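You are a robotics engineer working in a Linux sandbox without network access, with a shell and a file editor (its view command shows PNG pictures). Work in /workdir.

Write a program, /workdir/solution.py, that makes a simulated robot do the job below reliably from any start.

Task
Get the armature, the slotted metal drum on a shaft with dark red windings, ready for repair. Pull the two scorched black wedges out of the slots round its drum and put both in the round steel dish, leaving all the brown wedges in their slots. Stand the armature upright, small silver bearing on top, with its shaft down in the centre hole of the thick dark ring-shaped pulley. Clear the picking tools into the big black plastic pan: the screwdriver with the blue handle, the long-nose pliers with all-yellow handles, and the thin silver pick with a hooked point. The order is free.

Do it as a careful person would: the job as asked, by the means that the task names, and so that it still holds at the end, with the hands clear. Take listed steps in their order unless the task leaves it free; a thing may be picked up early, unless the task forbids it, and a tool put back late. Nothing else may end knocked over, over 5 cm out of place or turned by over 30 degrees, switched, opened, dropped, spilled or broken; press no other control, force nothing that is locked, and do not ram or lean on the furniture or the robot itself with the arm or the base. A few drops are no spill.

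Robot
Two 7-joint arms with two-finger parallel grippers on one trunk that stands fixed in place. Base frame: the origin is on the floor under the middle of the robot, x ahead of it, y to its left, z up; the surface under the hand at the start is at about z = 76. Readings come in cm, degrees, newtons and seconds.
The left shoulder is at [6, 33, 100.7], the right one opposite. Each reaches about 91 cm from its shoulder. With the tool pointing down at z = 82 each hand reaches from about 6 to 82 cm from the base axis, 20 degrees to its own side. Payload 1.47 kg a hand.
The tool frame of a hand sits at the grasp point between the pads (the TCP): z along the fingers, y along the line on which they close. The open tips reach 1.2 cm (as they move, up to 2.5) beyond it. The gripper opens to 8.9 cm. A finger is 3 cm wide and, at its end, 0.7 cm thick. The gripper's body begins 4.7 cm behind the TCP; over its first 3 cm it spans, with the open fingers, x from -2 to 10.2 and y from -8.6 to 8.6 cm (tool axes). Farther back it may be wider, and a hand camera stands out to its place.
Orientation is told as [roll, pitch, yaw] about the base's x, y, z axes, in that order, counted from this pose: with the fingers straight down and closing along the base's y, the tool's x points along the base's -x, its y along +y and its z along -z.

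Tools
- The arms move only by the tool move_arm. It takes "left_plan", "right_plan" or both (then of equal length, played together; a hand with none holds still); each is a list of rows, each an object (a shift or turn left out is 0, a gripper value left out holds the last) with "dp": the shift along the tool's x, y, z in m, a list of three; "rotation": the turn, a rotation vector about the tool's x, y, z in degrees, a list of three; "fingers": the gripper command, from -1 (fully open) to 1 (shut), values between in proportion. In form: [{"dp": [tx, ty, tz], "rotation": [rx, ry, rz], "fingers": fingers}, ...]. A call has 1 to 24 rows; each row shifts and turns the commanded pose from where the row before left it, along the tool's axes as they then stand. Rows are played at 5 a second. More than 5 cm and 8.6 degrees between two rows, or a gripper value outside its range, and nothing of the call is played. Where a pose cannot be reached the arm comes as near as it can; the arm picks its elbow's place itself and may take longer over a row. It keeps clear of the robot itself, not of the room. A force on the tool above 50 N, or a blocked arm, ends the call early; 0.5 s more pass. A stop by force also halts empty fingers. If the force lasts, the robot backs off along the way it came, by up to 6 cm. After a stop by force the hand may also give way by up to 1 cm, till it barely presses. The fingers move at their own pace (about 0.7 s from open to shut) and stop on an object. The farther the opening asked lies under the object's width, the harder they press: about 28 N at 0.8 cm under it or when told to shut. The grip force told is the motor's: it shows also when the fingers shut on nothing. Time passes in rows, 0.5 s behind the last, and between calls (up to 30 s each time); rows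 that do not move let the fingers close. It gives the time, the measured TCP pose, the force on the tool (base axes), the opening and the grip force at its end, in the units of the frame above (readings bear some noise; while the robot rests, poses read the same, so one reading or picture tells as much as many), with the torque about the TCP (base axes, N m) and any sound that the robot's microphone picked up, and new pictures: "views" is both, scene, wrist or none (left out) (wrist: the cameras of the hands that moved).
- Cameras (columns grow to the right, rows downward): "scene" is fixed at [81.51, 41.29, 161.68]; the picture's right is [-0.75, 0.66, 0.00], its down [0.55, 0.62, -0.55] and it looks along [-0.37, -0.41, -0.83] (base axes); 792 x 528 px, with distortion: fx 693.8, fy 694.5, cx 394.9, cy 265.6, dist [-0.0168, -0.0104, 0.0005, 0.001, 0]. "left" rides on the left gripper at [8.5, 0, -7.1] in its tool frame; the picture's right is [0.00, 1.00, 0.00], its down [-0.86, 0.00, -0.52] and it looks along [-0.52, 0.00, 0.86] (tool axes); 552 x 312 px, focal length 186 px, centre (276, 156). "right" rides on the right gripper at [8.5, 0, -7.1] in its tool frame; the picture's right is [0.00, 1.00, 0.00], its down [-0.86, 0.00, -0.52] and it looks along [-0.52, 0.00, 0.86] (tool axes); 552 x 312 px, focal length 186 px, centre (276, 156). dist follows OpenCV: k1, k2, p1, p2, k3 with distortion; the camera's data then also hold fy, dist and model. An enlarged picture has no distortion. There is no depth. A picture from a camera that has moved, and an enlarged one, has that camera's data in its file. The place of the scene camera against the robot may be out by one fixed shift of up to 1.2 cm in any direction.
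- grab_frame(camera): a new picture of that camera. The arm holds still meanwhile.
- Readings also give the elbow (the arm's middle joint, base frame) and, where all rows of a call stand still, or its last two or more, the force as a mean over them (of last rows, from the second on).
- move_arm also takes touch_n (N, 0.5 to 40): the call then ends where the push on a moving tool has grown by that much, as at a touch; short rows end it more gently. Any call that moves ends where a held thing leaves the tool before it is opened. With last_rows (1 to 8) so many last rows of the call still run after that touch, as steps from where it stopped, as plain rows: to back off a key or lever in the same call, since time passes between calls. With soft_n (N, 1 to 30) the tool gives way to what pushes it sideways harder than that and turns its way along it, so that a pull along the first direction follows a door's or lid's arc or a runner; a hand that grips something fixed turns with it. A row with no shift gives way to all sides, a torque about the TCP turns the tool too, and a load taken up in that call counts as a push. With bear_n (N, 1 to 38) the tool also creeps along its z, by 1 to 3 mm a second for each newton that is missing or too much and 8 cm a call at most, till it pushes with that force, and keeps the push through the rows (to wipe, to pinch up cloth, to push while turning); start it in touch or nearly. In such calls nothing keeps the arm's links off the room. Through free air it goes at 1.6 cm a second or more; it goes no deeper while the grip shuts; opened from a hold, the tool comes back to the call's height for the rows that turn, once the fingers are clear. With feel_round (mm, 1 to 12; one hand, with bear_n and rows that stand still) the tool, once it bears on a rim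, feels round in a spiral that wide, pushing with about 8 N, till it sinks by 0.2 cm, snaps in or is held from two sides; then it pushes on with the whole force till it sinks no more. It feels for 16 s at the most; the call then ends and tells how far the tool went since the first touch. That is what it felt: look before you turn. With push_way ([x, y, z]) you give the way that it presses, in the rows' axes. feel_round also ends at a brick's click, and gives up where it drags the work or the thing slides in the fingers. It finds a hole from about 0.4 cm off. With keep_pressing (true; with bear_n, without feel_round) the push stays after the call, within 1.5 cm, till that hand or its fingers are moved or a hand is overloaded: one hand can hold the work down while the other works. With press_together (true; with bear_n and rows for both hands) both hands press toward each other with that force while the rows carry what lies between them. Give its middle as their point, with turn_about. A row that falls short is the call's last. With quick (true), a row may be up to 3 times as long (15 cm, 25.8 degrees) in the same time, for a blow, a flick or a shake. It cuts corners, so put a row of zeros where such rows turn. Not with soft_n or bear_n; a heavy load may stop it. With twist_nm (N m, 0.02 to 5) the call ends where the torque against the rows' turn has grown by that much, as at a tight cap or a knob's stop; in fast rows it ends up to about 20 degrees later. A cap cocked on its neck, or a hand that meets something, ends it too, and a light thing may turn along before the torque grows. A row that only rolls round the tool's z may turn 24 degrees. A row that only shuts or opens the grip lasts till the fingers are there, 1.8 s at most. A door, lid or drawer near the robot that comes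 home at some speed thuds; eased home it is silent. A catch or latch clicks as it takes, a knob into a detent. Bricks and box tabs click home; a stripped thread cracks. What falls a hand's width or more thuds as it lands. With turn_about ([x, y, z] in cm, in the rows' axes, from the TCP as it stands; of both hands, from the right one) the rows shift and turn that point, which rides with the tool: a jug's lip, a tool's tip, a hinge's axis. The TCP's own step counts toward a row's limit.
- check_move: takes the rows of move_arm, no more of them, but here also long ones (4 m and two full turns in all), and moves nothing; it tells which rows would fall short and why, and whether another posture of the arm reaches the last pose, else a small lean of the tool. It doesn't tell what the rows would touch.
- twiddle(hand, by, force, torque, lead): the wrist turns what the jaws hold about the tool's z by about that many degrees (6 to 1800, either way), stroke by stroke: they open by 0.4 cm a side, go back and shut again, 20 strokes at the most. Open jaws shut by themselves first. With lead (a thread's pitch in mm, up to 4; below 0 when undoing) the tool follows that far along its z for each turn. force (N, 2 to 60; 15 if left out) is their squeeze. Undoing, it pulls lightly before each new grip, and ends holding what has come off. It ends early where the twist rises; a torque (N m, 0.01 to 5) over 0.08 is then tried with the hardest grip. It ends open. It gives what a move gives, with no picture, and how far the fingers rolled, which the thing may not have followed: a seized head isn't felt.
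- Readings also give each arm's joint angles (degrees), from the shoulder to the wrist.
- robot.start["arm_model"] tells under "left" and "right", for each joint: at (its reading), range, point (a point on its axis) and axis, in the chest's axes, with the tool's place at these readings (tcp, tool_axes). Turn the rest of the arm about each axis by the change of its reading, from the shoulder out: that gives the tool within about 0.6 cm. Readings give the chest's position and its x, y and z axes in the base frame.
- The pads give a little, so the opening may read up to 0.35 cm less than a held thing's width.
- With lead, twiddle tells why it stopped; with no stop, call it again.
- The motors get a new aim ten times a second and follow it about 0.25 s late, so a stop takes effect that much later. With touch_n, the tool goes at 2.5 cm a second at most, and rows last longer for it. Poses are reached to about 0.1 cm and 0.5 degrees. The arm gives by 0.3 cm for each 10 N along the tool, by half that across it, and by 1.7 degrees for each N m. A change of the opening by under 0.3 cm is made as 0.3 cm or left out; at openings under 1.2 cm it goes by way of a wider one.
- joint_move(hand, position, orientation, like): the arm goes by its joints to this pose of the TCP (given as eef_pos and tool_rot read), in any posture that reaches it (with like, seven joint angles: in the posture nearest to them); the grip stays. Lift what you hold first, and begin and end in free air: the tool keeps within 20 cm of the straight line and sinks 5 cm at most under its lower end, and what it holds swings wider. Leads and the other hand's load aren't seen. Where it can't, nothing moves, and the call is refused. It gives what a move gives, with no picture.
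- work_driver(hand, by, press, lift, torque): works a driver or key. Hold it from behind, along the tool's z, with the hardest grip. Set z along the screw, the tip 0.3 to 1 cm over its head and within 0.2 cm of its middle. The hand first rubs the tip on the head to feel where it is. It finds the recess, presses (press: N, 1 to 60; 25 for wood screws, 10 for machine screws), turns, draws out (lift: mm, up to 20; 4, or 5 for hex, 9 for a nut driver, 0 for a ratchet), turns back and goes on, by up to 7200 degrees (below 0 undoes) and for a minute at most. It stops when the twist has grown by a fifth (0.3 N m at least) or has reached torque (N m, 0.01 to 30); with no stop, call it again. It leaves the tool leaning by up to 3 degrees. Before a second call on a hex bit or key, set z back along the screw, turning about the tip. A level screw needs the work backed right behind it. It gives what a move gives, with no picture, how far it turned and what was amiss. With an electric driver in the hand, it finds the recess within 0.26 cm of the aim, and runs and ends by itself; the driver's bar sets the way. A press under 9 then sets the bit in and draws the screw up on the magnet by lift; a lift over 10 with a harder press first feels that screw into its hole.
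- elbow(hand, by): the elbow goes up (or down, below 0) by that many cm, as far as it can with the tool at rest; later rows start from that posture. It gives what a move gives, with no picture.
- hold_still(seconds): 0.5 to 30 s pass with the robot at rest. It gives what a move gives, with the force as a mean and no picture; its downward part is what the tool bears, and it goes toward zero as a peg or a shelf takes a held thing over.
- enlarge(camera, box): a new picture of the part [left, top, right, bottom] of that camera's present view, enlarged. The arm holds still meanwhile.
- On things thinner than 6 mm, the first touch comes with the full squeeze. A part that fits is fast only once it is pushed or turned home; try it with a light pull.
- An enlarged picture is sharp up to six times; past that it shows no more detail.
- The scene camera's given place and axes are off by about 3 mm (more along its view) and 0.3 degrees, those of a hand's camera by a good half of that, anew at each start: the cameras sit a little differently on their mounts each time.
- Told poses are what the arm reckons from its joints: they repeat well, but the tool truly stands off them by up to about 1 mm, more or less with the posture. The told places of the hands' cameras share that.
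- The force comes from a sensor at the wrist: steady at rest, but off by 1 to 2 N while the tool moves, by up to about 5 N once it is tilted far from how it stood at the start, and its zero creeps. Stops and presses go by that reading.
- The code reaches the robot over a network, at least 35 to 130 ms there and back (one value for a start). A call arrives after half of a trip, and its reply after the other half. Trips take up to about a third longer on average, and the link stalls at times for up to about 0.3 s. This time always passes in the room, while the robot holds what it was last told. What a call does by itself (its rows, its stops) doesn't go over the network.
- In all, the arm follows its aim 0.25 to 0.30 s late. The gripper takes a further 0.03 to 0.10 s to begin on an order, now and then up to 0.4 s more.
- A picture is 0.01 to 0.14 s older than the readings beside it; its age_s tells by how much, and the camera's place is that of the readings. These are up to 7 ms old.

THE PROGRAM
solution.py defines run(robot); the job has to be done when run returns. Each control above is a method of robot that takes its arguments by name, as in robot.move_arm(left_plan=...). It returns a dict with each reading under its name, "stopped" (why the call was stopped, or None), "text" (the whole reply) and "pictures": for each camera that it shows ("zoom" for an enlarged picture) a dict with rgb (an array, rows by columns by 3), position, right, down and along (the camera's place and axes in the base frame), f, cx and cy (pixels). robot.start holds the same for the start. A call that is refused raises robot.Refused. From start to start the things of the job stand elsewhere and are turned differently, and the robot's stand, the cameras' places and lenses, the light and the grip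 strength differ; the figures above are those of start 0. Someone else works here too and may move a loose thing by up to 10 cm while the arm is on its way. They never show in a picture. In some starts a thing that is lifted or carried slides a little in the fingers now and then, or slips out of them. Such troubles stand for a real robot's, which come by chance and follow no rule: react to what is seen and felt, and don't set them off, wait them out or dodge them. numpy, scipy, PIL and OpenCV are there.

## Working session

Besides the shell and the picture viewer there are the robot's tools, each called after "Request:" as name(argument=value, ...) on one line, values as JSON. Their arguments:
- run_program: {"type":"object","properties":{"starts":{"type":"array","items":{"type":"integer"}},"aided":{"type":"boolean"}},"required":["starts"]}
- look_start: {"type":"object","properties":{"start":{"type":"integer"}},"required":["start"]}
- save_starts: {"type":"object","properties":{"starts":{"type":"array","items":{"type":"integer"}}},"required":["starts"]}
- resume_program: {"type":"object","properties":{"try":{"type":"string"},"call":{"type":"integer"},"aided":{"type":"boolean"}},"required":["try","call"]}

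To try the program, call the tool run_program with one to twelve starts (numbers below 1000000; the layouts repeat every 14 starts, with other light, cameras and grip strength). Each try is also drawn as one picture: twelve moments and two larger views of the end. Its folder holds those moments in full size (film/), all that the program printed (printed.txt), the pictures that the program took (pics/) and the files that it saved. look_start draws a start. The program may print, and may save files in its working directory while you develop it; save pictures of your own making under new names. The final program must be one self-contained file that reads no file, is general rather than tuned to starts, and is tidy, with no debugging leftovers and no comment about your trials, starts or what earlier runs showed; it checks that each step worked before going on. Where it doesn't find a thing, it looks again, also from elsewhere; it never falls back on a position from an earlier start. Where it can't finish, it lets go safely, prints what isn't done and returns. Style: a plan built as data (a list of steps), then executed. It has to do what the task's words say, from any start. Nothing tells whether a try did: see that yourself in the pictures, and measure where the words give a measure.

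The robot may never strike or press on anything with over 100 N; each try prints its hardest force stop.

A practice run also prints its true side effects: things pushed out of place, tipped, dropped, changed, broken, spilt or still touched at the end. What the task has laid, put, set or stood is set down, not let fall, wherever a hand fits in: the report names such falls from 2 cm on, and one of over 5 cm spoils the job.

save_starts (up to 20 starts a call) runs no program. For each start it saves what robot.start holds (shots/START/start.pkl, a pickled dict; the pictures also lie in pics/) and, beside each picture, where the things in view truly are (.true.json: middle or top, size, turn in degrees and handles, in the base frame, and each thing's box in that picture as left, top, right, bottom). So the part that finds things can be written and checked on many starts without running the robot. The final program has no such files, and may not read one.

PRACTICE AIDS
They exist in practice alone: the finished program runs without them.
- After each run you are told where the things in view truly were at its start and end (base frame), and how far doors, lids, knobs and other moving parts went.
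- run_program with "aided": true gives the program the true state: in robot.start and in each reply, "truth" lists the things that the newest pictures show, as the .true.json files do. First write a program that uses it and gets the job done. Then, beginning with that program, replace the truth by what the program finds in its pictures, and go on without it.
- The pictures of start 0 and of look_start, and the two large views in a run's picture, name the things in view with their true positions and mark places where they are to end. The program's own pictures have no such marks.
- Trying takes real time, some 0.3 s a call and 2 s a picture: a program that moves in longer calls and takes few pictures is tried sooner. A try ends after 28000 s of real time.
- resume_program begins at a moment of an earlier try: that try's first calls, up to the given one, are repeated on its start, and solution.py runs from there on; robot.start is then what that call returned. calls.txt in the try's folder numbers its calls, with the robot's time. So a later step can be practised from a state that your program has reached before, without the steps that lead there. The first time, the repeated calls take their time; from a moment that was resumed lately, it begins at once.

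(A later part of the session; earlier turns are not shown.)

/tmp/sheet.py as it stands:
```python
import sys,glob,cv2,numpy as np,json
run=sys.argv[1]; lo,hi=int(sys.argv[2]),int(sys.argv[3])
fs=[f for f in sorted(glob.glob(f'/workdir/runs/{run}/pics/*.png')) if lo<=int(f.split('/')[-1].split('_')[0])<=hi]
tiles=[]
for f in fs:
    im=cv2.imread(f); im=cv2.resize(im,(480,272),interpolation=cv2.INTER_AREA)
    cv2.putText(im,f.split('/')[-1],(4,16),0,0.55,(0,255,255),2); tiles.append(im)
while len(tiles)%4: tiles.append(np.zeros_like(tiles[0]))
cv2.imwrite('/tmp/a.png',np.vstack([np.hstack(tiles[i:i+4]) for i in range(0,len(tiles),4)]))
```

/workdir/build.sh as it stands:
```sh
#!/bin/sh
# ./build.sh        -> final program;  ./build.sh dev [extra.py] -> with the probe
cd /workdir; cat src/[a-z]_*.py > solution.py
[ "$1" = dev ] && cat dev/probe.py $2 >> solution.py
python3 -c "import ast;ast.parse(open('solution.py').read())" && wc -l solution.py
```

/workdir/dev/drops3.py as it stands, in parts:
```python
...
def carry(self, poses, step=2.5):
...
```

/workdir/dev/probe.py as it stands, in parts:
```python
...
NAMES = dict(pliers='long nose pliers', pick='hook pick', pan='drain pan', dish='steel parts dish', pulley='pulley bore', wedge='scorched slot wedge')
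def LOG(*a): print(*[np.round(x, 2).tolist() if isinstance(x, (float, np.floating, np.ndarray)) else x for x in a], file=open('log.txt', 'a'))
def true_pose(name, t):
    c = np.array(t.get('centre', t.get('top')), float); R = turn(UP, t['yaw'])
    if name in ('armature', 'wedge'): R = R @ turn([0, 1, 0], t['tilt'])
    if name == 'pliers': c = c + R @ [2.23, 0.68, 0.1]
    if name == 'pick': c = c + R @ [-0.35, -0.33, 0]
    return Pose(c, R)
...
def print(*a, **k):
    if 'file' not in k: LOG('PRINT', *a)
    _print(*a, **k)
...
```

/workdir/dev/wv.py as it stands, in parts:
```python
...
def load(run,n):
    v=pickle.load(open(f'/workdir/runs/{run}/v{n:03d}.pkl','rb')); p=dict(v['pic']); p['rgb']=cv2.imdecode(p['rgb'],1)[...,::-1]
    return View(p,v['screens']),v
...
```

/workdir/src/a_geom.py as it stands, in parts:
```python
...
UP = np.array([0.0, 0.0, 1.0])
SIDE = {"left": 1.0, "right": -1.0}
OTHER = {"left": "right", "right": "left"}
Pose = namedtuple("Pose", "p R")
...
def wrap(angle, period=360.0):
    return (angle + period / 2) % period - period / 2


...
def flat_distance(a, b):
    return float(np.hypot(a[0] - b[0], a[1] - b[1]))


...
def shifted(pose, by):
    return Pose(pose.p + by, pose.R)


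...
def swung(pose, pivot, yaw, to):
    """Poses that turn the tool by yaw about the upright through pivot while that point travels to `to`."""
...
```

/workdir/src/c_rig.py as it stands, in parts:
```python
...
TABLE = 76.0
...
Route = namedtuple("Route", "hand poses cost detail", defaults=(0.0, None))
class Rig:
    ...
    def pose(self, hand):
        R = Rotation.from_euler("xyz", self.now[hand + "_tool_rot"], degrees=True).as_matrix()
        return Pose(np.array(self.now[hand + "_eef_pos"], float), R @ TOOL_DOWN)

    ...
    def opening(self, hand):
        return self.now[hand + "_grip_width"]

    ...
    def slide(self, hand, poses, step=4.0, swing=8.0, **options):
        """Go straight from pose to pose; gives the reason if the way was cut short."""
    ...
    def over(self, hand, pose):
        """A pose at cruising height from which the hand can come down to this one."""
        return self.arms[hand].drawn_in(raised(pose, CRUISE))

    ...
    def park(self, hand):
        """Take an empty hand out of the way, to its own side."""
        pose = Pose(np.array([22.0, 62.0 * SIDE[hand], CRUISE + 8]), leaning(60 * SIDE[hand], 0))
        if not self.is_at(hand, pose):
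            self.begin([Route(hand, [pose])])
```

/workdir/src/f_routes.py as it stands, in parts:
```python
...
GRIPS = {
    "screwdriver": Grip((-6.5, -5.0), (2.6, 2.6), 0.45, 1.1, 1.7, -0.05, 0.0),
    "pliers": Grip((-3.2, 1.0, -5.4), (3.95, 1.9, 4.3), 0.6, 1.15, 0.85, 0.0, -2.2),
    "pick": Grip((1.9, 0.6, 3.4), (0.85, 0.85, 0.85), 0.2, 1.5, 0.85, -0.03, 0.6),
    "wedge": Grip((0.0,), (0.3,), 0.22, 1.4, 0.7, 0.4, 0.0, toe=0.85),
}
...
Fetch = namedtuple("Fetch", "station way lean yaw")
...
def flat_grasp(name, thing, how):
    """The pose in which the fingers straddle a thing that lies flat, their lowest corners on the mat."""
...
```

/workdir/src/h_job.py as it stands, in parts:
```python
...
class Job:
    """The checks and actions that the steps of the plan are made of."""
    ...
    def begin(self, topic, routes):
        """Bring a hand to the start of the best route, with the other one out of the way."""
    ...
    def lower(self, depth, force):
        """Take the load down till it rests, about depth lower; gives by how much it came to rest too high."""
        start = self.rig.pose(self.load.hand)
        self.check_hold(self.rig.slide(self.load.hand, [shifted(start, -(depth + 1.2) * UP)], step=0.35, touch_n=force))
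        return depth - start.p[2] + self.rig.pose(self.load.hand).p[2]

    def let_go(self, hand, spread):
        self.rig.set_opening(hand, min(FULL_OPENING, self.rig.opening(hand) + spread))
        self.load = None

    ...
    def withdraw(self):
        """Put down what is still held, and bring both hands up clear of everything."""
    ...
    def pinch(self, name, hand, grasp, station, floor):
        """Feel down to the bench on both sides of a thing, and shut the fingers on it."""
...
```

```bash
cd /workdir; cat runs/043_start220/log.txt; python3 - <<'EOF'
import glob
for f in sorted(glob.glob('/workdir/runs/0[23]*_start*/printed.txt')):
    t=[l.strip() for l in open(f) if 'slip' in l or 'slid' in l]
    if t and '036_' not in f: print(f.split('/')[-2], len(t), [x.split(': ')[-1][:40] for x in t][:4])
EOF
```

```text
lifted t 457.5 tcp [40.0, -4.9, 99.0] w 2.6 [([46.5, -3.0, 97.3], 17.0, 0)]
moved t 460.0 tcp [40.0, 15.0, 98.9] w 2.6 [([46.5, 17.0, 97.2], 17.0, 0)]
moved t 462.6 tcp [40.1, -5.0, 99.0] w 2.6 [([46.5, -3.0, 97.3], 17.0, 0)]
moved t 465.4 tcp [40.0, 15.0, 99.0] w 2.6 [([46.4, 17.0, 97.3], 17.0, 0)]
moved t 468.0 tcp [40.0, -5.1, 99.0] w 2.6 [([46.4, -3.0, 97.3], 17.0, 0)]
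moved t 470.6 tcp [40.0, 15.1, 99.0] w 2.6 [([46.5, 17.0, 97.3], 17.0, 0)]
moved t 473.2 tcp [39.9, -5.1, 99.0] w 2.6 [([46.3, -3.1, 97.3], 17.0, 0)]
moved t 475.8 tcp [40.0, 15.1, 99.0] w 2.6 [([46.5, 17.0, 97.3], 17.0, 0)]
moved t 478.3 tcp [40.0, -5.0, 99.0] w 2.6 [([46.4, -3.0, 97.3], 17.0, 0)]
moved t 480.8 tcp [40.0, 15.0, 99.0] w 2.6 [([46.5, 17.0, 97.3], 17.0, 0)]
moved t 483.4 tcp [39.9, -5.1, 99.1] w 2.6 [([46.3, -3.1, 97.4], 17.0, 0)]
moved t 485.9 tcp [40.0, 15.1, 99.0] w 2.6 [([46.5, 17.1, 97.3], 17.0, 0)]
moved t 488.5 tcp [40.0, -5.0, 99.0] w 2.6 [([46.4, -3.1, 97.2], 17.0, 0)]
moved t 491.0 tcp [39.8, 15.1, 99.0] w 2.6 [([46.3, 17.2, 97.4], 18.0, 0)]
moved t 493.6 tcp [40.1, -5.1, 99.0] w 2.6 [([46.5, -3.1, 96.5], 17.0, 6)]
moved t 496.1 tcp [39.9, 15.0, 98.9] w 2.6 [([46.3, 17.0, 96.4], 17.0, 6)]
moved t 498.7 tcp [40.0, -5.0, 99.1] w 2.6 [([46.4, -3.0, 96.3], 17.0, 9)]
moved t 501.4 tcp [40.0, 15.1, 99.0] w 2.6 [([46.4, 17.0, 96.2], 17.0, 8)]
moved t 503.9 tcp [40.0, -5.1, 99.0] w 2.6 [([46.4, -3.1, 96.1], 17.0, 8)]
moved t 506.6 tcp [40.0, 15.0, 99.0] w 2.6 [([46.4, 17.0, 96.2], 17.0, 9)]
moved t 509.2 tcp [40.0, -5.0, 99.0] w 2.6 [([46.4, -3.0, 96.1], 17.0, 8)]
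moved t 511.7 tcp [40.0, 15.0, 99.0] w 2.56 [([46.4, 16.9, 96.1], 17.0, 9)]
moved t 514.0 tcp [40.0, -5.1, 99.0] w 2.6 [([46.4, -3.1, 96.2], 17.0, 8)]
moved t 516.6 tcp [40.0, 15.1, 98.9] w 2.56 [([46.4, 17.1, 96.2], 17.0, 8)]
moved t 519.1 tcp [40.0, -5.1, 99.1] w 2.56 [([46.4, -3.1, 96.3], 17.0, 8)]
  rest [0.5, -0.3, -1.3]
end t 520.3 tcp [40.0, -5.0, 99.0] w 2.56 [([46.4, -3.0, 96.2], 17.0, 8)]
020_start62 5 ['the wedge slipped out of the fingers.', 'the wedge slipped out of the fingers.', 'the pliers slipped out of the fingers.', 'the pliers slipped out of the fingers.']
020_start77 9 ['the wedge slipped out of the fingers.', 'the wedge slipped out of the fingers.', 'the wedge slipped out of the fingers.', 'the wedge slipped out of the fingers.']
020_start85 7 ['the armature slid in the fingers instead', 'the wedge slipped out of the fingers.', 'the wedge slipped out of the fingers.', 'the wedge slipped out of the fingers.']
026_start111 1 ['the pliers slipped out of the fingers.']
027_start112 1 ['the wedge slipped out of the fingers.']
027_start114 1 ['the wedge slipped out of the fingers.']
028_start121 2 ['the wedge slipped out of the fingers.', 'the wedge slipped out of the fingers.']
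028_start122 2 ['the wedge slipped out of the fingers.', 'the wedge slipped out of the fingers.']
028_start123 2 ['the wedge slipped out of the fingers.', 'the wedge slipped out of the fingers.']
028_start124 4 ['the wedge slipped out of the fingers.', 'the wedge slipped out of the fingers.', 'the wedge slipped out of the fingers.', 'the wedge slipped out of the fingers.']
029_start200 1 ['the armature slipped out of the fingers.']
029_start201 2 ['the wedge slipped out of the fingers.', 'the wedge slipped out of the fingers.']
037_start207 1 ['the armature slipped out of the fingers.']
038_start215 1 ['the pliers slipped out of the fingers.']
038_start220 2 ['the pliers slipped out of the fingers.', 'the pliers slipped out of the fingers.']
```

```bash
cd /workdir; for d in 026_start111 027_start112 027_start114; do echo == $d; grep -n -B4 -A7 "slipped" runs/$d/log.txt | cut -c1-150; done; python3 /tmp/sheet.py 038_start215 262 320
```

```text
== 026_start111
102-  v62 pliers 0.84 err [-0.39, 0.01] 1
103-  feel right 0.89 z 78.99
104-  clasp right 3.99 N 27.5
105-  STOP stopped in row 22 (right hand): the held thing left the tool; the commanded pose is now th
106:PRINT Setback on the way to 'the pliers lie in the pan': the pliers slipped out of the fingers.
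107-   ~ long nose pliers [69.5, -19.1, 77.0] 14.0 -> [43.0, -1.4, 76.5] 52.0 0
108-  v63 pliers 0.86 err [-0.36, -0.14] 0
109-  v65 pliers 0.87 err [-0.36, -0.14] 0
110-FOUND pliers err [-0.36, -0.14] 0 t 504
111-ROUTE pliers right (0, 0, 0, -127) t 518
112-  v66 pliers 0.87 err [-0.13, 0.08] 0
113-  feel right 0.41 z 78.29
== 027_start112
37-  v29 armature_at 0.46 err [0.04, -0.14, -0.02] 0.4
38-  signs -36:0.41 -18:0.17 0:0.85 19:0.11 37:0.46 true [-53, 3]
39-  feel right 0.78 z 85.21
40-  clasp right 0.16 N 23.7
41:PRINT Setback on the way to 'one scorched wedge lies in the dish': the wedge slipped out of the fingers.
42-  STOP stopped in row 1 (right hand): the held thing left the tool; the commanded pose is now the
43-  v31 dish 0.83 err [-0.01, 0.01] 0
44-FOUND dish err [-0.01, 0.01] 0 t 210
45-  v32 wedges count 1 true [[72.1, 7.8, 83.7], [33.1, -13.0, 77.6]]
46-  v33 armature 0.76 err [-0.01, 0.08, 0.01] 1.0
47-FOUND armature err [-0.01, 0.08, 0.01] 1.0 t 212
48-  v34 pulley's rim 0.77 at [75.15, 8.21, 80.1]
== 027_start114
40-  feel right 0.62 z 85.11
41-  clasp right 0.17 N 23.0
42-  v33 dish 0.73 err [-0.09, 0.03] 0
43-  STOP stopped in row 18 (right hand): the held thing left the tool; the commanded pose is now th
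44:PRINT Setback on the way to 'one scorched wedge lies in the dish': the wedge slipped out of the fingers.
45-  v34 dish 0.8 err [-0.09, -0.13] 0
46-FOUND dish err [-0.09, -0.13] 0 t 220
47-  v35 wedges count 1 true [[71.5, 7.1, 83.7], [36.4, -15.8, 77.6]]
48-  v36 armature 0.75 err [-0.05, -0.05, 0.0] 0.9
49-FOUND armature err [-0.05, -0.05, 0.0] 0.9 t 225
50-  v37 pulley's rim 0.79 at [75.11, 8.09, 80.1]
51-  v38 armature_at 0.45 err [-0.17, -0.23, -0.04] 0.0
```

View /tmp/a.png

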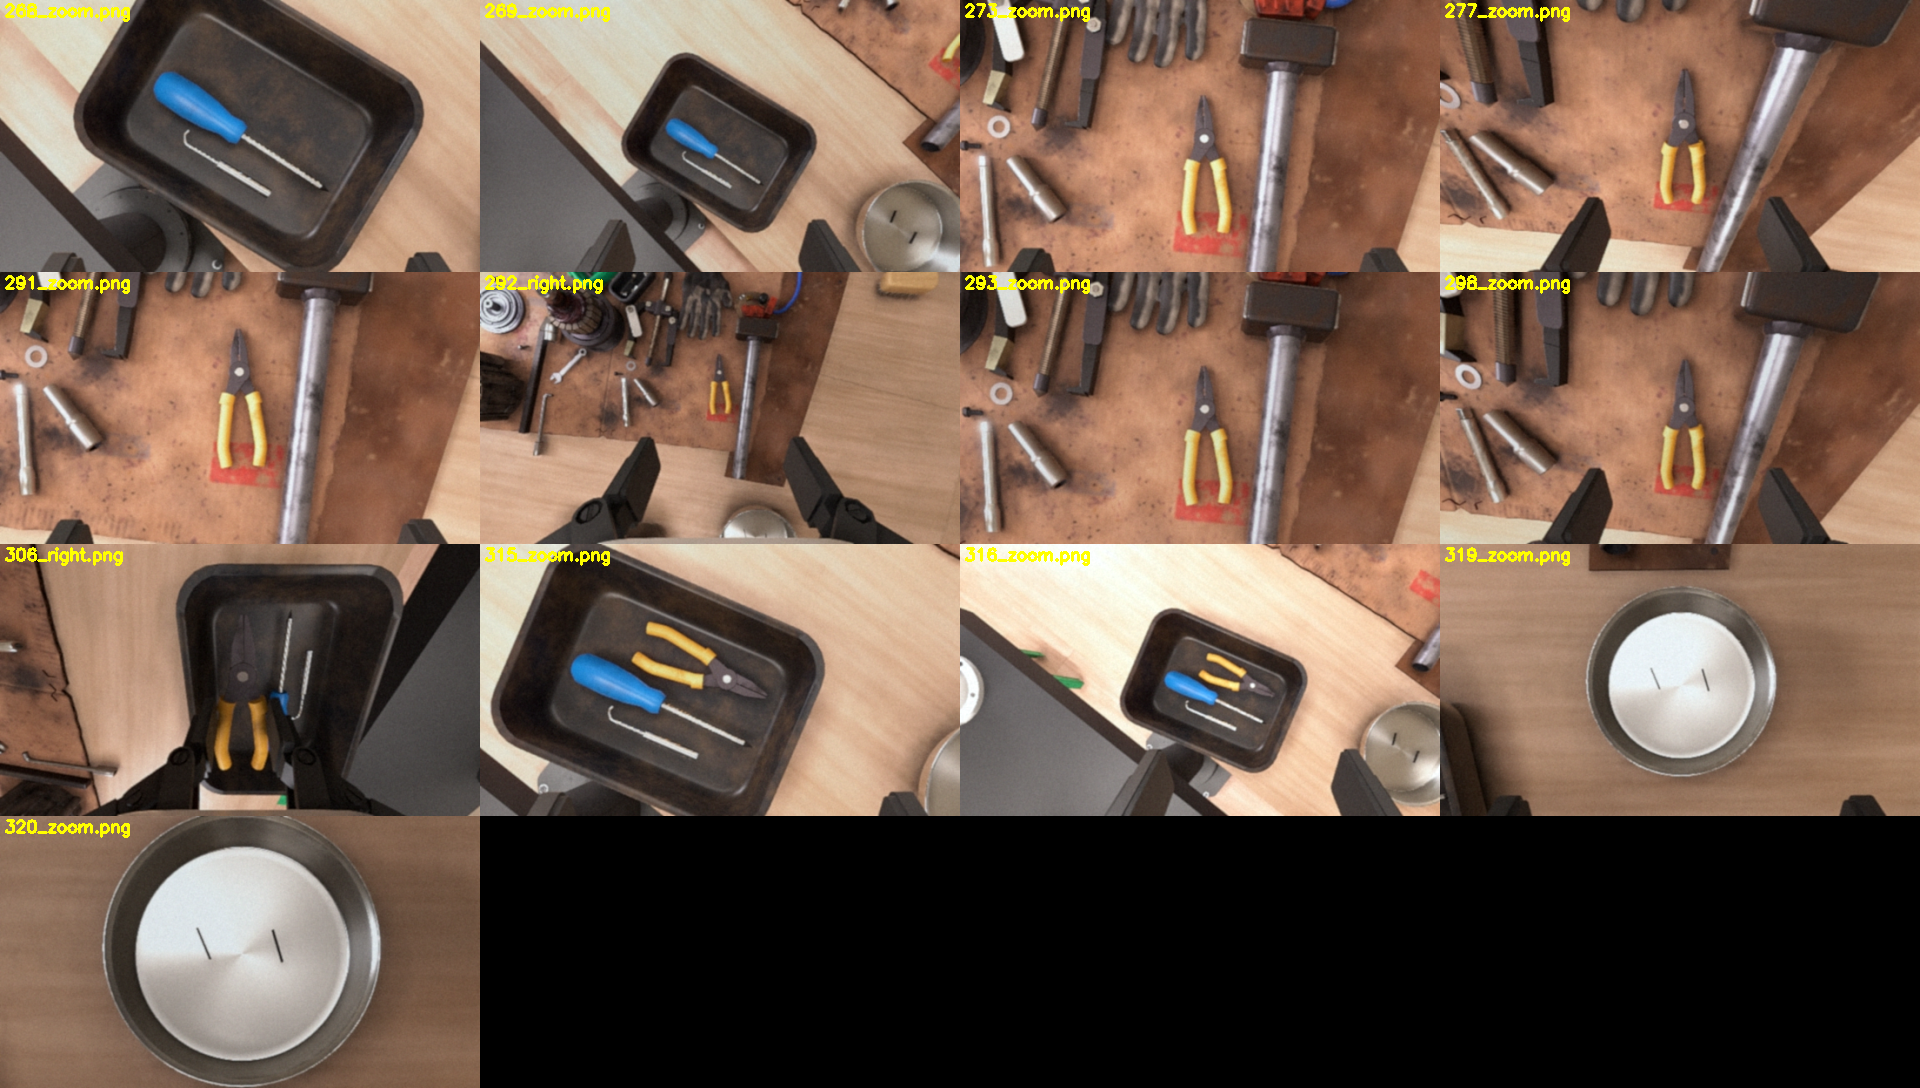

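```bash
cd /workdir; tail -1 runs/027_start112/calls.txt; grep -n "^1[0-4][0-9] " runs/027_start112/calls.txt | awk '{printf "%s:%s:%s ", $1,$2,$4}' | sed 's/[0-9]*:\([0-9]*:[0-9.]*:\)/\1/g'; cat > dev/x_nop.py <<'EOF'

def run(robot):
    robot.hold_still(seconds=0.5)
EOF
./build.sh dev dev/x_nop.py
```

```text
263 516.1 s move_arm
100:170.3:enlarge 101:170.5:enlarge 102:172.2:move_arm 103:176.9:move_arm 104:179.5:move_arm 105:180.3:move_arm 106:181.5:move_arm 107:183.7:move_arm 108:188.3:move_arm 109:188.8:move_arm 110:190.4:move_arm 111:191.4:move_arm 112:192.7:move_arm 113:194.3:move_arm 114:195.4:move_arm 115:198.1:joint_move 116:199.0:move_arm 117:200.5:move_arm 118:204.6:joint_move 119:205.4:move_arm 120:207.4:joint_move 121:208.2:move_arm 122:209.6:move_arm 123:209.7:enlarge 124:209.8:enlarge 125:211.7:joint_move 126:212.5:move_arm 127:212.8:enlarge 128:214.1:enlarge 129:216.1:joint_move 130:216.9:move_arm 131:220.2:joint_move 132:221.1:move_arm 133:222.9:move_arm 134:223.0:enlarge 135:223.2:enlarge 136:225.9:joint_move 137:226.7:move_arm 138:229.7:joint_move 139:230.5:move_arm 140:230.7:enlarge 141:230.9:enlarge 142:234.0:joint_move 143:234.8:move_arm 144:239.4:joint_move 145:240.2:move_arm 146:244.8:move_arm 147:247.2:joint_move 148:248.1:move_arm 149:249.4:move_arm 1956 solution.py
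```

Request:
resume_program(try="027_start112", call=263)

```text
start 112: the program ran to its end; ended at 517 s after 1 calls; force stops 0; side effects: none; picture: runs/044_start112/film.png
truly, at the start (base frame, cm): scorched slot wedge middle [64.1, 5.2, 83.7], turned -132.0 degrees; steel parts dish middle [32.8, -11.6, 78.1], turned 37.0 degrees; scorched slot wedge middle [61.6, 7.0, 83.3], turned -132.0 degrees; armature middle [62.7, 5.2, 80.2], turned -132.0 degrees; pulley bore top [75.2, 8.1, 76.8], turned -90.0 degrees; screwdriver middle [67.0, -15.1, 77.8], turned 17.0 degrees; drain pan middle [28.6, 16.3, 78.9], turned -176.0 degrees; long nose pliers middle [69.5, -19.1, 77.0], turned 14.0 degrees; hook pick middle [59.7, 11.9, 76.9], turned -32.0 degrees; compressor shaft middle [57.6, 25.4, 87.8], turned to -0.0 degrees (shut 0.0, open 360.0); compressor middle [58.0, 26.1, 82.0], turned -90.0 degrees; socket wrench middle [53.4, 15.0, 76.8], turned 4.0 degrees; cold chisel middle [62.9, 18.4, 77.0], turned 1.0 degrees; armature bearing middle [60.4, 2.6, 82.9], turned to -0.0 degrees (shut 0.0, open 360.0); wire scrap middle [54.5, 3.4, 76.6], turned -82.0 degrees; 8 mm spanner middle [66.1, 12.4, 76.7], turned 147.0 degrees
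truly, at the end (base frame, cm): scorched slot wedge middle [33.2, -13.4, 77.8], turned -101.0 degrees; steel parts dish middle [32.8, -11.6, 78.1], turned 37.0 degrees; armature middle [75.4, 8.2, 82.3], turned 23.0 degrees; pulley bore top [75.2, 8.1, 76.8], turned -90.0 degrees; screwdriver middle [28.7, 18.6, 77.7], turned 7.0 degrees; drain pan middle [28.6, 16.5, 78.9], turned -177.0 degrees; long nose pliers middle [30.6, 13.0, 76.9], turned -1.0 degrees; hook pick middle [28.8, 21.2, 76.8], turned 3.0 degrees
truly, parts that move: compressor shaft turns from 0 (shut) to 360 (open) degrees: -0 at the start, -0 to -0 on the way, -0 at the end; armature bearing turns from 0 (shut) to 360 (open) degrees: -0 at the start, -0.7 to 5.7 on the way, 5.6 at the end; long nose pliers handle turns from 0 (shut) to 32 (open) degrees: 0 at the start, 0 to 0 on the way, 0 at the end; puller tip slides from -50 (shut) to 20 (open) mm: -0 at the start, -0 to -0 on the way, -0 at the end; puller right jaw turns from -8 (shut) to 30 (open) degrees: -0 at the start, -0 to -0 on the way, -0 at the end; pulley bearing turns from 0 (shut) to 360 (open) degrees: -0 at the start, -0 to -0 on the way, 0 at the end; puller left jaw turns from -8 (shut) to 30 (open) degrees: -0 at the start, -0 to -0 on the way, -0 at the end; puller screw turns from 0 (shut) to 360 (open) degrees: -0 at the start, -0 to -0 on the way, -0 at the end
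```

```bash
cd /workdir; python3 - <<'EOF'
import json,numpy as np
for r,ns in (('038_start220',(309,331,349,366,387)),('038_start215',(277,298))):
  for n in ns:
    j=json.load(open(f'runs/{r}/pics/{n}_zoom.json')); a=np.array(j['along']); d=np.array(j['down'])
    x=-0.52*a-0.86*d
    print(r,n,np.round(j['position'],1),'lean %.0f'%np.degrees(np.arcsin(x[2]/np.linalg.norm(x))),'az %.0f'%np.degrees(np.arctan2(x[1],x[0])))
EOF
grep -h "ROUTE p[li][ic]\|ROUTE screw" runs/02[0-8]*/log.txt | awk '{print $2,$3,$4,$5,$6}' | sort | uniq -c; cat src/b_kin.py
```

```text
038_start220 309 [ 79.9 -11.9  93.7] lean 10 az 14
038_start220 331 [44.5 -0.1 94.6] lean 18 az -1
038_start220 349 [34.5 -1.  93.6] lean 10 az -143
038_start220 366 [38.6 -3.3 94.6] lean 18 az -124
038_start220 387 [40.3 -1.3 93.6] lean 10 az -125
038_start215 277 [ 81.6 -16.5  92. ] lean 0 az 15
038_start215 298 [ 79.9 -16.8  93.6] lean 10 az 15
      3 pick left (0, 0, 10,
      1 pick left (0, 180, 18,
      5 pick right (0, 0, 10,
      1 pick right (0, 0, 18,
     12 pick right (0, 180, 0,
      1 pliers left (0, 0, 0,
      1 pliers left (0, 0, 10,
      2 pliers left (0, 180, 0,
      1 pliers left (0, 180, 10,
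      1 pliers left (1, 0, 0,
     20 pliers right (0, 0, 0,
      4 pliers right (0, 0, 10,
      1 pliers right (0, 0, 18,
      2 pliers right (0, 180, 0,
      2 pliers right (1, 0, 0,
      1 screwdriver left (0, 0, 18,
     21 screwdriver right (0, 0, 0,


# --------------------------------------------------------------------------- kinematics

TOOL_DOWN = np.diag([-1.0, 1.0, -1.0])
CAMERA_IN_TOOL = np.array([8.5, 0.0, -7.1])
CAMERA_LEAN = 31.2
FULL_OPENING = 8.88
ARM_SPAN = 64.3
UNREACHABLE = 1000.0


def tip_reach(opening):
    """How far the finger tips stand beyond the TCP at this opening."""
    return float(np.interp(opening, [3.1, 4.45, 6.64, 8.03, 8.88], [2.5, 2.4, 1.98, 1.58, 1.25]))


class Arm:
    """Kinematics of one arm. Postures are rows of seven joint angles in radians, many at a time."""

    def __init__(self, start, hand):
        model = start["arm_model"][hand]
        chest, origin = np.array(start["chest axes"]).T, np.array(start["chest position"])
        self.side = SIDE[hand]
        self.zero = np.radians(model["at"])
        self.low, self.high = np.radians(model["range"]).T
        self.points = np.array(model["point"]) @ chest.T + origin
        self.axes = unit(model["axis"]) @ chest.T
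        self.skew = np.array([np.cross(np.eye(3), axis) for axis in self.axes])
        self.tcp = chest @ model["tcp"] + origin
        self.tool = Rotation.from_matrix(chest @ np.array(model["tool_axes"]).T).as_matrix()
        self.shoulder = self.points[0]

    def forward(self, q):
        """TCP, tool axes, joint points and joint axes."""
        R, t = np.tile(np.eye(3), (len(q), 1, 1)), np.zeros((len(q), 3))
        points, axes = np.empty((len(q), 7, 3)), np.empty((len(q), 7, 3))
        for i, K in enumerate(self.skew):
            points[:, i], axes[:, i] = R @ self.points[i] + t, R @ self.axes[i]
            d = (q[:, i] - self.zero[i])[:, None, None]
            R = R @ (np.eye(3) + np.sin(d) * K + (1 - np.cos(d)) * (K @ K))
            t = points[:, i] - R @ self.points[i]
        return R @ self.tcp + t, R @ self.tool, points, axes

    def solve(self, q, pose, rounds):
        """Move the postures toward the pose by the least joint motion; also gives what is left to go."""
        for k in range(rounds + 1):
            tcp, R, points, axes = self.forward(q)
            spin = Rotation.from_matrix(pose.R @ R.transpose(0, 2, 1)).as_rotvec()
            error = np.hstack([pose.p - tcp, 20 * spin])
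            miss = np.linalg.norm(error, axis=1)
            if k == rounds:
                return q, miss, points
            Jt = np.concatenate([np.cross(axes, tcp[:, None] - points), 20 * axes], axis=2)
            damped = Jt.transpose(0, 2, 1) @ Jt + (1 + miss)[:, None, None] * np.eye(6)
            dq = (Jt @ np.linalg.solve(damped, error[..., None]))[..., 0]
            dq *= 0.4 / np.maximum(np.abs(dq).max(axis=1, keepdims=True), 0.4)
            q = np.clip(q + dq, self.low, self.high)

    def strain(self, q, points):
        """How awkward postures are: joints near their stops, a stretched or folded arm, a low or inward elbow."""
        degrees = np.degrees(q)
        room = np.degrees(np.minimum(q - self.low, self.high - q))
        elbow = points[:, 3]
        return ((np.maximum(0, 18 - room) ** 2).sum(axis=1) / 12
                + np.maximum(0, 55 - degrees[:, 3]) ** 2 / 25
                + np.maximum(0, degrees[:, 3] - 148) ** 2 / 10
                + np.maximum(0, 108 - elbow[:, 2]) ** 2 / 5
                + np.maximum(0, 14 - self.side * elbow[:, 1]) ** 2 / 5
                + np.maximum(0, np.abs(degrees[:, 2]) - 35) / 12)

    def follow(self, q, poses, limit):
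        """The worst strain that postures at poses[0] come to on straight ways through the other poses."""
        cost = np.zeros(len(q))
        for pose in [poses[0]] + subdivide(poses[0], poses[1:], 3.0, 7.0):
            after, miss, points = self.solve(q, pose, 2)
            whirl = np.maximum(0, np.degrees(np.abs(after - q).max(axis=1)) - 14)
            cost = np.maximum(cost, self.strain(after, points) + whirl + UNREACHABLE * (miss > 0.5))
            q = after
            if cost.min() >= limit:
                break
        return cost

    def postures(self, pose):
        """A spread of elbow-up postures that reach the pose."""
        bearing = -self.side * azimuth_of(pose.p - self.shoulder)
        wrists = [(0, 50), (80, 50), (-80, 50), (0, -30), (100, -40), (-100, -40)]
        seeds = [[bearing - 0.7 * swivel, 25, swivel, 100, roll, bend, spin]
                 for swivel in (-65, -30, 0, 35) for roll, bend in wrists for spin in (-120, 0, 120)]
        q, miss, points = self.solve(np.radians(seeds), pose, 30)
        q = q[(miss < 0.2) & (self.strain(q, points) < 40)]
        return q[np.unique(np.round(q / 0.35), axis=0, return_index=True)[1]]

    def overreach(self, poses):
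        """By how much the wrist would have to go beyond the stretched arm."""
        flange_to_tcp = np.linalg.norm(np.dot(self.tcp - self.points[5], self.tool[:, 2]))
        offset = np.linalg.norm(np.cross(self.tcp - self.points[5], self.tool[:, 2]))
        worst = 0.0
        for p, R in poses:
            x, y, z = (p - flange_to_tcp * R[:, 2] - self.shoulder) @ R
            worst = max(worst, np.hypot(z, np.hypot(x, y) - offset))
        return worst - ARM_SPAN

    def drawn_in(self, pose, margin=3.0):
        """The pose, moved toward the shoulder as far as it takes to bring it well within reach."""
        inward = unit((self.shoulder - pose.p) * [1, 1, 0])
        for _ in range(25):
            if self.overreach([pose]) < -margin:
                break
            pose = shifted(pose, inward)
        return pose

    def balls(self, q):
        """Centres (postures, n, 3) and radii of balls that enclose the arm and its hand."""
        tcp, R, points, _ = self.forward(q)
        elbow, wrist = points[:, 3], points[:, 5]
        links = [elbow + f * (self.shoulder - elbow) for f in (0.5, 0.25)]
        links += [elbow + f * (wrist - elbow) for f in (0, 0.25, 0.5, 0.75, 1)]
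        hand = [(0, 0, -27), (0, 0, -18), (0, 0, -10), (8.5, 0, -7), (0, 5, -4), (0, -5, -4), (0, 0, 0)]
        centres = np.stack(links + [tcp + R @ offset for offset in hand], axis=1)
        return centres, np.array([7.0] * 7 + [6.5, 6.5, 7.0, 3.5, 4.0, 4.0, 3.0])
```

```bash
cd /workdir; cat > dev/x_lean.py <<'EOF'

def truth_of(rig, name, hand):
    for cam in (hand, 'scene'):
        r = rig.robot.grab_frame(camera=cam)
        t = [t for t in r.get('truth', []) if t['name'] == NAMES.get(name, name)]
        if t: return t[0]
def trial(job, name, t, how, to=None):
    rig = job.rig
    thing = true_pose(name, t)
    if name == 'screwdriver': thing = Pose(np.array(t['centre']), thing.R)
    grasp = flat_grasp(name, thing, how); hover = shifted(grasp, 6 * UP)
    up = shifted(grasp, 12 * UP)
    mid = thing.p + GRIPS[name].middle * thing.R[:, 0] + 12 * UP
    way = [up, shifted(up, np.array([0, 8., 0])), up] + swung(up, mid, wrap(to[2] - t['yaw']), np.array([to[0], to[1], mid[2]]))
    routes = [Route(h, [rig.over(h, hover), hover, grasp] + way + [shifted(way[-1], -12 * UP)], 6 * (h == 'left')) for h in SIDE]
    route = rig.begin(routes, lambda route: rig.park(OTHER[route.hand])); hand = route.hand
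    rig.slide(hand, [hover])
    job.pinch(name, hand, grasp, how.station, TABLE)
    w = rig.opening(hand); d = rig.pose(hand).p - grasp.p
    job.carry([shifted(p, d) for p in way])
    t2 = truth_of(rig, name, hand)
    res = 'w %.2f->%.2f tilt %s dz %.1f' % (w, rig.opening(hand), t2['tilt'], t2['centre'][2] - t['centre'][2] - 12)
    rig.slide(hand, [shifted(rig.pose(hand), -8 * UP)], step=2)
    job.lower(4.2, 4.0); job.let_go(hand, 0.9)
    return res
def run(robot):
    job = Job(robot); rig = job.rig
    for h in SIDE: rig.park(h)
    for name, rest in PLACES.items():
        t = truth_of(rig, name, 'scene')
        LOG('RES bring', name, trial(job, name, t, Fetch(0, 0, 0, 0), SPOT)); job.withdraw()
        for station, way, lean in COMBOS[name]:
            hand = min(SIDE, key=lambda h: flat_distance(rig.pose(h).p, SPOT))
            t = truth_of(rig, name, hand)
            if t is None:
                rig.park(hand); t = truth_of(rig, name, hand)
            try: res = trial(job, name, t, Fetch(station, way, lean, 0), SPOT)
            except Setback as e: res = 'FAIL ' + str(e)
            LOG('RES', name, station, way, lean, res)
            with suppress(Setback): job.withdraw()
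        hand = min(SIDE, key=lambda h: flat_distance(rig.pose(h).p, SPOT))
        with suppress(Setback): trial(job, name, truth_of(rig, name, hand), Fetch(0, 0, 0, 0), rest)
        job.withdraw()
        for h in SIDE: rig.park(h)
SPOT = (42, -14, 90)
PLACES = dict(screwdriver=(40, -42, 0), pliers=(50, -45, 0), pick=(30, -45, 0))
L = (0, 10, 18, 28, -15)
COMBOS = dict(screwdriver=list(itertools.product((0,), (0, 180), L)), pliers=list(itertools.product((0, 1, 2), (0, 180), L)), pick=list(itertools.product((0,), (0, 180), L)))
EOF
./build.sh dev dev/x_lean.py; python3 - <<'EOF'
import json,glob
for s in range(14):
    fs=glob.glob(f'/workdir/shots/{s}/**/*scene*.true.json',recursive=True)
    if fs:
        t=json.load(open(fs[0])); t=t if isinstance(t,list) else t.get('things',t)
        print(s,[(x['name'][:9],x.get('centre',x.get('middle'))[:2]) for x in t if x['name'] in('drain pan','steel parts dish','armature')])
EOF
```

```text
2001 solution.py
0 [('steel par', [32.8, -11.6]), ('armature', [62.7, 5.2]), ('drain pan', [28.6, 16.3])]
1 [('steel par', [31.1, -40.3]), ('armature', [62.7, 0.2]), ('drain pan', [30.7, -9.6])]
2 [('steel par', [35.9, -14.0]), ('armature', [62.7, 5.2]), ('drain pan', [31.1, 25.3])]
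3 [('steel par', [34.4, -23.5]), ('armature', [62.7, -4.8]), ('drain pan', [33.3, 24.6])]
4 [('steel par', [39.5, -8.4]), ('armature', [62.7, 5.2]), ('drain pan', [28.7, 25.3])]
5 [('steel par', [45.3, -31.9]), ('armature', [67.7, 5.2]), ('drain pan', [34.1, -4.2])]
6 [('steel par', [36.8, -12.0]), ('armature', [62.7, 5.2]), ('drain pan', [33.5, 12.3])]
7 [('steel par', [38.5, -24.5]), ('armature', [62.7, 0.2]), ('drain pan', [30.8, 20.9])]
8 [('steel par', [33.1, -14.8]), ('armature', [62.7, 5.2]), ('drain pan', [27.7, 17.6])]
9 [('steel par', [38.9, -19.1]), ('armature', [62.7, 5.2]), ('drain pan', [29.0, 33.1])]
10 [('steel par', [43.1, -28.2]), ('armature', [67.7, 10.2]), ('drain pan', [36.2, 40.8])]
11 [('steel par', [40.1, -37.0]), ('armature', [67.7, 0.2]), ('drain pan', [35.0, -7.5])]
12 [('steel par', [32.1, -38.9]), ('armature', [62.7, 0.2]), ('drain pan', [33.7, 6.3])]
13 [('steel par', [42.2, -38.0]), ('armature', [62.7, 5.2]), ('drain pan', [33.1, 28.7])]
```

```bash
cd /workdir; sed -i 's/^SPOT = .*/SPOT = (43, -5, 90)/; s/^PLACES = .*/PLACES = dict(screwdriver=(30, -22, 0), pliers=(46, -24, 0), pick=(43, -5, 90))/' dev/x_lean.py; ./build.sh dev dev/x_lean.py
```

```text
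2001 solution.py
```

Request:
run_program(starts=[13], aided=true)

```text
start 13: the program ran to its end; ended at 1467 s after 900 calls; force stops 0; side effects: none; picture: runs/045_start13/film.png
truly, at the start (base frame, cm): scorched slot wedge middle [64.1, 5.1, 83.7], turned -132.0 degrees; steel parts dish middle [42.2, -38.0, 78.1], turned -90.0 degrees; scorched slot wedge middle [61.6, 7.0, 83.3], turned -132.0 degrees; armature middle [62.7, 5.2, 80.2], turned -132.0 degrees; pulley bore top [75.2, 8.1, 76.8], turned -90.0 degrees; screwdriver middle [67.0, -15.1, 77.8], turned 17.0 degrees; drain pan middle [33.1, 28.7, 78.9], turned -75.0 degrees; long nose pliers middle [69.5, -19.1, 77.0], turned 14.0 degrees; hook pick middle [59.7, 11.9, 76.9], turned -32.0 degrees; compressor shaft middle [57.6, 25.4, 87.8], turned to -0.0 degrees (shut 0.0, open 360.0); socket wrench middle [53.4, 15.0, 76.8], turned 4.0 degrees; compressor middle [58.0, 26.1, 82.0], turned -90.0 degrees; armature bearing middle [60.4, 2.6, 82.9], turned to -0.0 degrees (shut 0.0, open 360.0); wire scrap middle [54.5, 3.4, 76.6], turned -82.0 degrees; slot wedge middle [64.2, 6.8, 82.9], turned -132.0 degrees; extension bar middle [61.4, -0.6, 77.0], turned -164.0 degrees
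truly, at the end (base frame, cm): scorched slot wedge middle [66.2, 3.7, 83.0], turned -155.0 degrees; steel parts dish middle [42.2, -38.0, 78.1], turned -90.0 degrees; scorched slot wedge middle [63.7, 5.6, 83.8], turned -155.0 degrees; armature middle [63.8, 4.5, 80.2], turned -155.0 degrees; pulley bore top [75.2, 8.1, 76.8], turned -90.0 degrees; screwdriver middle [30.1, -22.1, 77.3], turned 0.0 degrees; drain pan middle [33.1, 28.7, 78.9], turned -75.0 degrees; long nose pliers middle [45.9, -24.7, 76.6], turned 0.0 degrees; hook pick middle [42.7, -5.2, 76.4], turned 90.0 degrees
truly, parts that move: compressor shaft turns from 0 (shut) to 360 (open) degrees: -0 at the start, -0 to -0 on the way, -0 at the end; armature bearing turns from 0 (shut) to 360 (open) degrees: -0 at the start, -0 to -0 on the way, 0 at the end; long nose pliers handle turns from 0 (shut) to 32 (open) degrees: 0 at the start, 0 to 2.4 on the way, -0 at the end; puller tip slides from -50 (shut) to 20 (open) mm: -0 at the start, -0 to -0 on the way, -0 at the end; puller right jaw turns from -8 (shut) to 30 (open) degrees: -0 at the start, -0 to -0 on the way, -0 at the end; puller screw turns from 0 (shut) to 360 (open) degrees: -0 at the start, -0 to -0 on the way, -0 at the end
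```

```bash
cd /workdir; grep RES runs/045_start13/log.txt
```

```text
RES bring screwdriver w 2.60->2.56 tilt 1 dz 0.0
RES screwdriver 0 0 0 w 2.56->2.56 tilt 1 dz -0.1
RES screwdriver 0 0 10 w 2.60->2.60 tilt 0 dz -0.1
RES screwdriver 0 0 18 w 2.60->2.60 tilt 1 dz 0.0
RES screwdriver 0 0 28 w 2.60->2.60 tilt 0 dz 0.0
RES screwdriver 0 0 -15 w 2.60->2.60 tilt 0 dz 0.0
RES screwdriver 0 180 0 w 2.56->2.56 tilt 0 dz 0.0
RES screwdriver 0 180 10 w 2.60->2.60 tilt 1 dz 0.0
RES screwdriver 0 180 18 w 2.60->2.60 tilt 0 dz 0.0
RES screwdriver 0 180 28 w 2.60->2.60 tilt 0 dz 0.0
RES screwdriver 0 180 -15 w 2.60->2.60 tilt 0 dz 0.0
RES bring pliers w 3.93->3.93 tilt 0 dz 0.0
RES pliers 0 0 0 w 3.93->3.93 tilt 1 dz 0.0
RES pliers 0 0 10 w 3.87->3.87 tilt 1 dz 0.0
RES pliers 0 0 18 w 3.83->3.83 tilt 1 dz 0.0
RES pliers 0 0 28 w 3.83->3.83 tilt 0 dz 0.0
RES pliers 0 0 -15 FAIL the fingers closed to 3.04 cm, not on something 3.95 cm wide
RES pliers 0 180 0 w 3.96->3.96 tilt 0 dz 0.0
RES pliers 0 180 10 FAIL the fingers closed to 0.00 cm, not on something 3.95 cm wide
RES pliers 0 180 18 FAIL the pliers slipped out of the fingers
RES pliers 0 180 28 w 3.56->3.56 tilt 1 dz -0.1
RES pliers 0 180 -15 w 3.83->3.83 tilt 0 dz 0.0
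RES pliers 1 0 0 w 1.85->1.85 tilt 1 dz -0.1
RES pliers 1 0 10 w 1.76->1.72 tilt 2 dz -0.1
RES pliers 1 0 18 w 1.72->1.68 tilt 1 dz -0.1
RES pliers 1 0 28 w 1.64->1.64 tilt 1 dz 0.0
RES pliers 1 0 -15 w 1.60->1.60 tilt 2 dz -0.1
RES pliers 1 180 0 w 1.89->1.89 tilt 2 dz 0.0
RES pliers 1 180 10 w 1.72->1.72 tilt 0 dz 0.0
RES pliers 1 180 18 w 1.60->1.60 tilt 1 dz -0.1
RES pliers 1 180 28 w 1.60->1.60 tilt 0 dz 0.0
RES pliers 1 180 -15 w 1.76->1.76 tilt 0 dz -0.1
RES pliers 2 0 0 w 4.39->4.39 tilt 0 dz 0.0
RES pliers 2 0 10 w 4.39->4.39 tilt 0 dz 0.0
RES pliers 2 0 18 w 4.39->4.39 tilt 0 dz 0.0
RES pliers 2 0 28 w 4.39->4.39 tilt 1 dz 0.0
RES pliers 2 0 -15 FAIL the pliers slipped out of the fingers
RES pliers 2 180 0 w 4.39->4.39 tilt 0 dz 0.0
RES pliers 2 180 10 w 4.39->4.39 tilt 0 dz 0.0
RES pliers 2 180 18 w 4.20->4.20 tilt 1 dz -0.1
RES pliers 2 180 28 FAIL the pliers slipped out of the fingers
RES pliers 2 180 -15 w 4.39->4.39 tilt 0 dz 0.0
RES bring pick w 0.88->0.88 tilt 1 dz 0.0
RES pick 0 0 0 w 0.88->0.88 tilt 0 dz 0.1
RES pick 0 0 10 w 0.88->0.88 tilt 0 dz 0.1
RES pick 0 0 18 w 0.88->0.88 tilt 0 dz 0.1
RES pick 0 0 28 w 0.88->0.88 tilt 0 dz 0.1
RES pick 0 0 -15 w 0.88->0.88 tilt 1 dz 0.1
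RES pick 0 180 0 w 0.88->0.88 tilt 1 dz 0.1
RES pick 0 180 10 w 0.88->0.88 tilt 1 dz 0.0
RES pick 0 180 18 w 0.88->0.88 tilt 1 dz 0.1
RES pick 0 180 28 w 0.88->0.88 tilt 0 dz 0.0
RES pick 0 180 -15 w 0.88->0.88 tilt 1 dz 0.1
```

```bash
cd /workdir; cat dev/ed.py; head -20 dev/margins.py; ls dev; cat dev/load.py
```

```text
def edit(p,*pairs):
    p='/workdir/src/'+p; s=open(p).read()
    for a,b in pairs:
        if isinstance(a,tuple):
            i=s.index(a[0]); j=s.index(a[1],i) if a[1] else len(s); s=s[:i]+b+s[j:]
        else:
            assert a in s,(p,a); s=s.replace(a,b)
    open(p,'w').write(s)
import glob,re,ast,sys
import numpy as np
for f in sorted(glob.glob(f'/workdir/runs/{sys.argv[1]}*/log.txt')):
    T={};F={};notes=[];last=''
    for l in open(f):
        m=re.match(r"\s+v(\d+) (pulley's rim|\w+) ([-\d.]+) (err|at) (\[.*?\])",l)
        if m:
            e=np.hypot(*ast.literal_eval(m[5])[:2]) if m[4]=='err' else 0; (T if e<2 else F).setdefault(m[2],[]).append(float(m[3]))
        elif ' wedges count' in l: last=l.strip()
        elif re.match(r'SURVEY|PRINT|  REFUSED|  STOP',l): notes.append(l.strip()[:130].replace('on the way to ',''))
    print(f.split('/')[3],' '.join('%s %.2f/%.2f'%(k[-7:],min(v) if k!='pan' else np.median(v),max(F.get(k,[0]))) for k,v in T.items())); print('    ',' | '.join(n for n in notes if n not in ('SURVEY 0','PRINT The job is done.')),'S0x%d'%notes.count('SURVEY 0'),last)
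bars.py
bars2.py
base.py
dbg.py
drop_arm.py
drops.py
drops2.py
drops3.py
ed.py
ends.py
eyes_truth.py
final_v1.py
final_v2.py
kin.py
lg.sh
load.py
looseset.py
margins.py
mont.py
old_job.py
pinch_exp.py
pinch_exp2.py
pinch_exp3.py
probe.py
pv.py
reach.py
refuse.py
show.py
stress.py
stress_w.py
surveys.py
t1.py
t2.py
t3.py
t4.py
weval.py
wset.py
wv.py
x_droop.py
x_lean.py
x_nop.py
import sys,pickle,time,json,glob,os
for f in ('a_geom','b_kin','c_rig','d_vision','e_armature'):
    if os.path.exists(f'/workdir/src/{f}.py'): exec(compile(open(f'/workdir/src/{f}.py').read(),f,'exec'))
NAMES = dict(pliers='long nose pliers', pick='hook pick', pan='drain pan', dish='steel parts dish', pulley='pulley bore', wedge='scorched slot wedge')
def true_pose(name,t):
    c=np.array(t.get('centre',t.get('top')),float); R=turn(UP,t['yaw'])
    if name in('armature','wedge'): R=R@turn([0,1,0],t['tilt'])
    if name=='pliers': c=c+R@[2.23,0.68,0.1]
    if name=='pick': c=c+R@[-0.35,-0.33,0]
    return Pose(c,R)
def start_truth(n):
    T={}
    for f in glob.glob(f'/workdir/shots/{n}/pics/*.true.json'):
        d=json.load(open(f)); d=d if isinstance(d,list) else d.get('things',d.get('truth'))
        for t in d: T.setdefault(t['name'],t)
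    return T
def L(n): return pickle.load(open('/workdir/runs/'+n+'.pkl','rb'))
```

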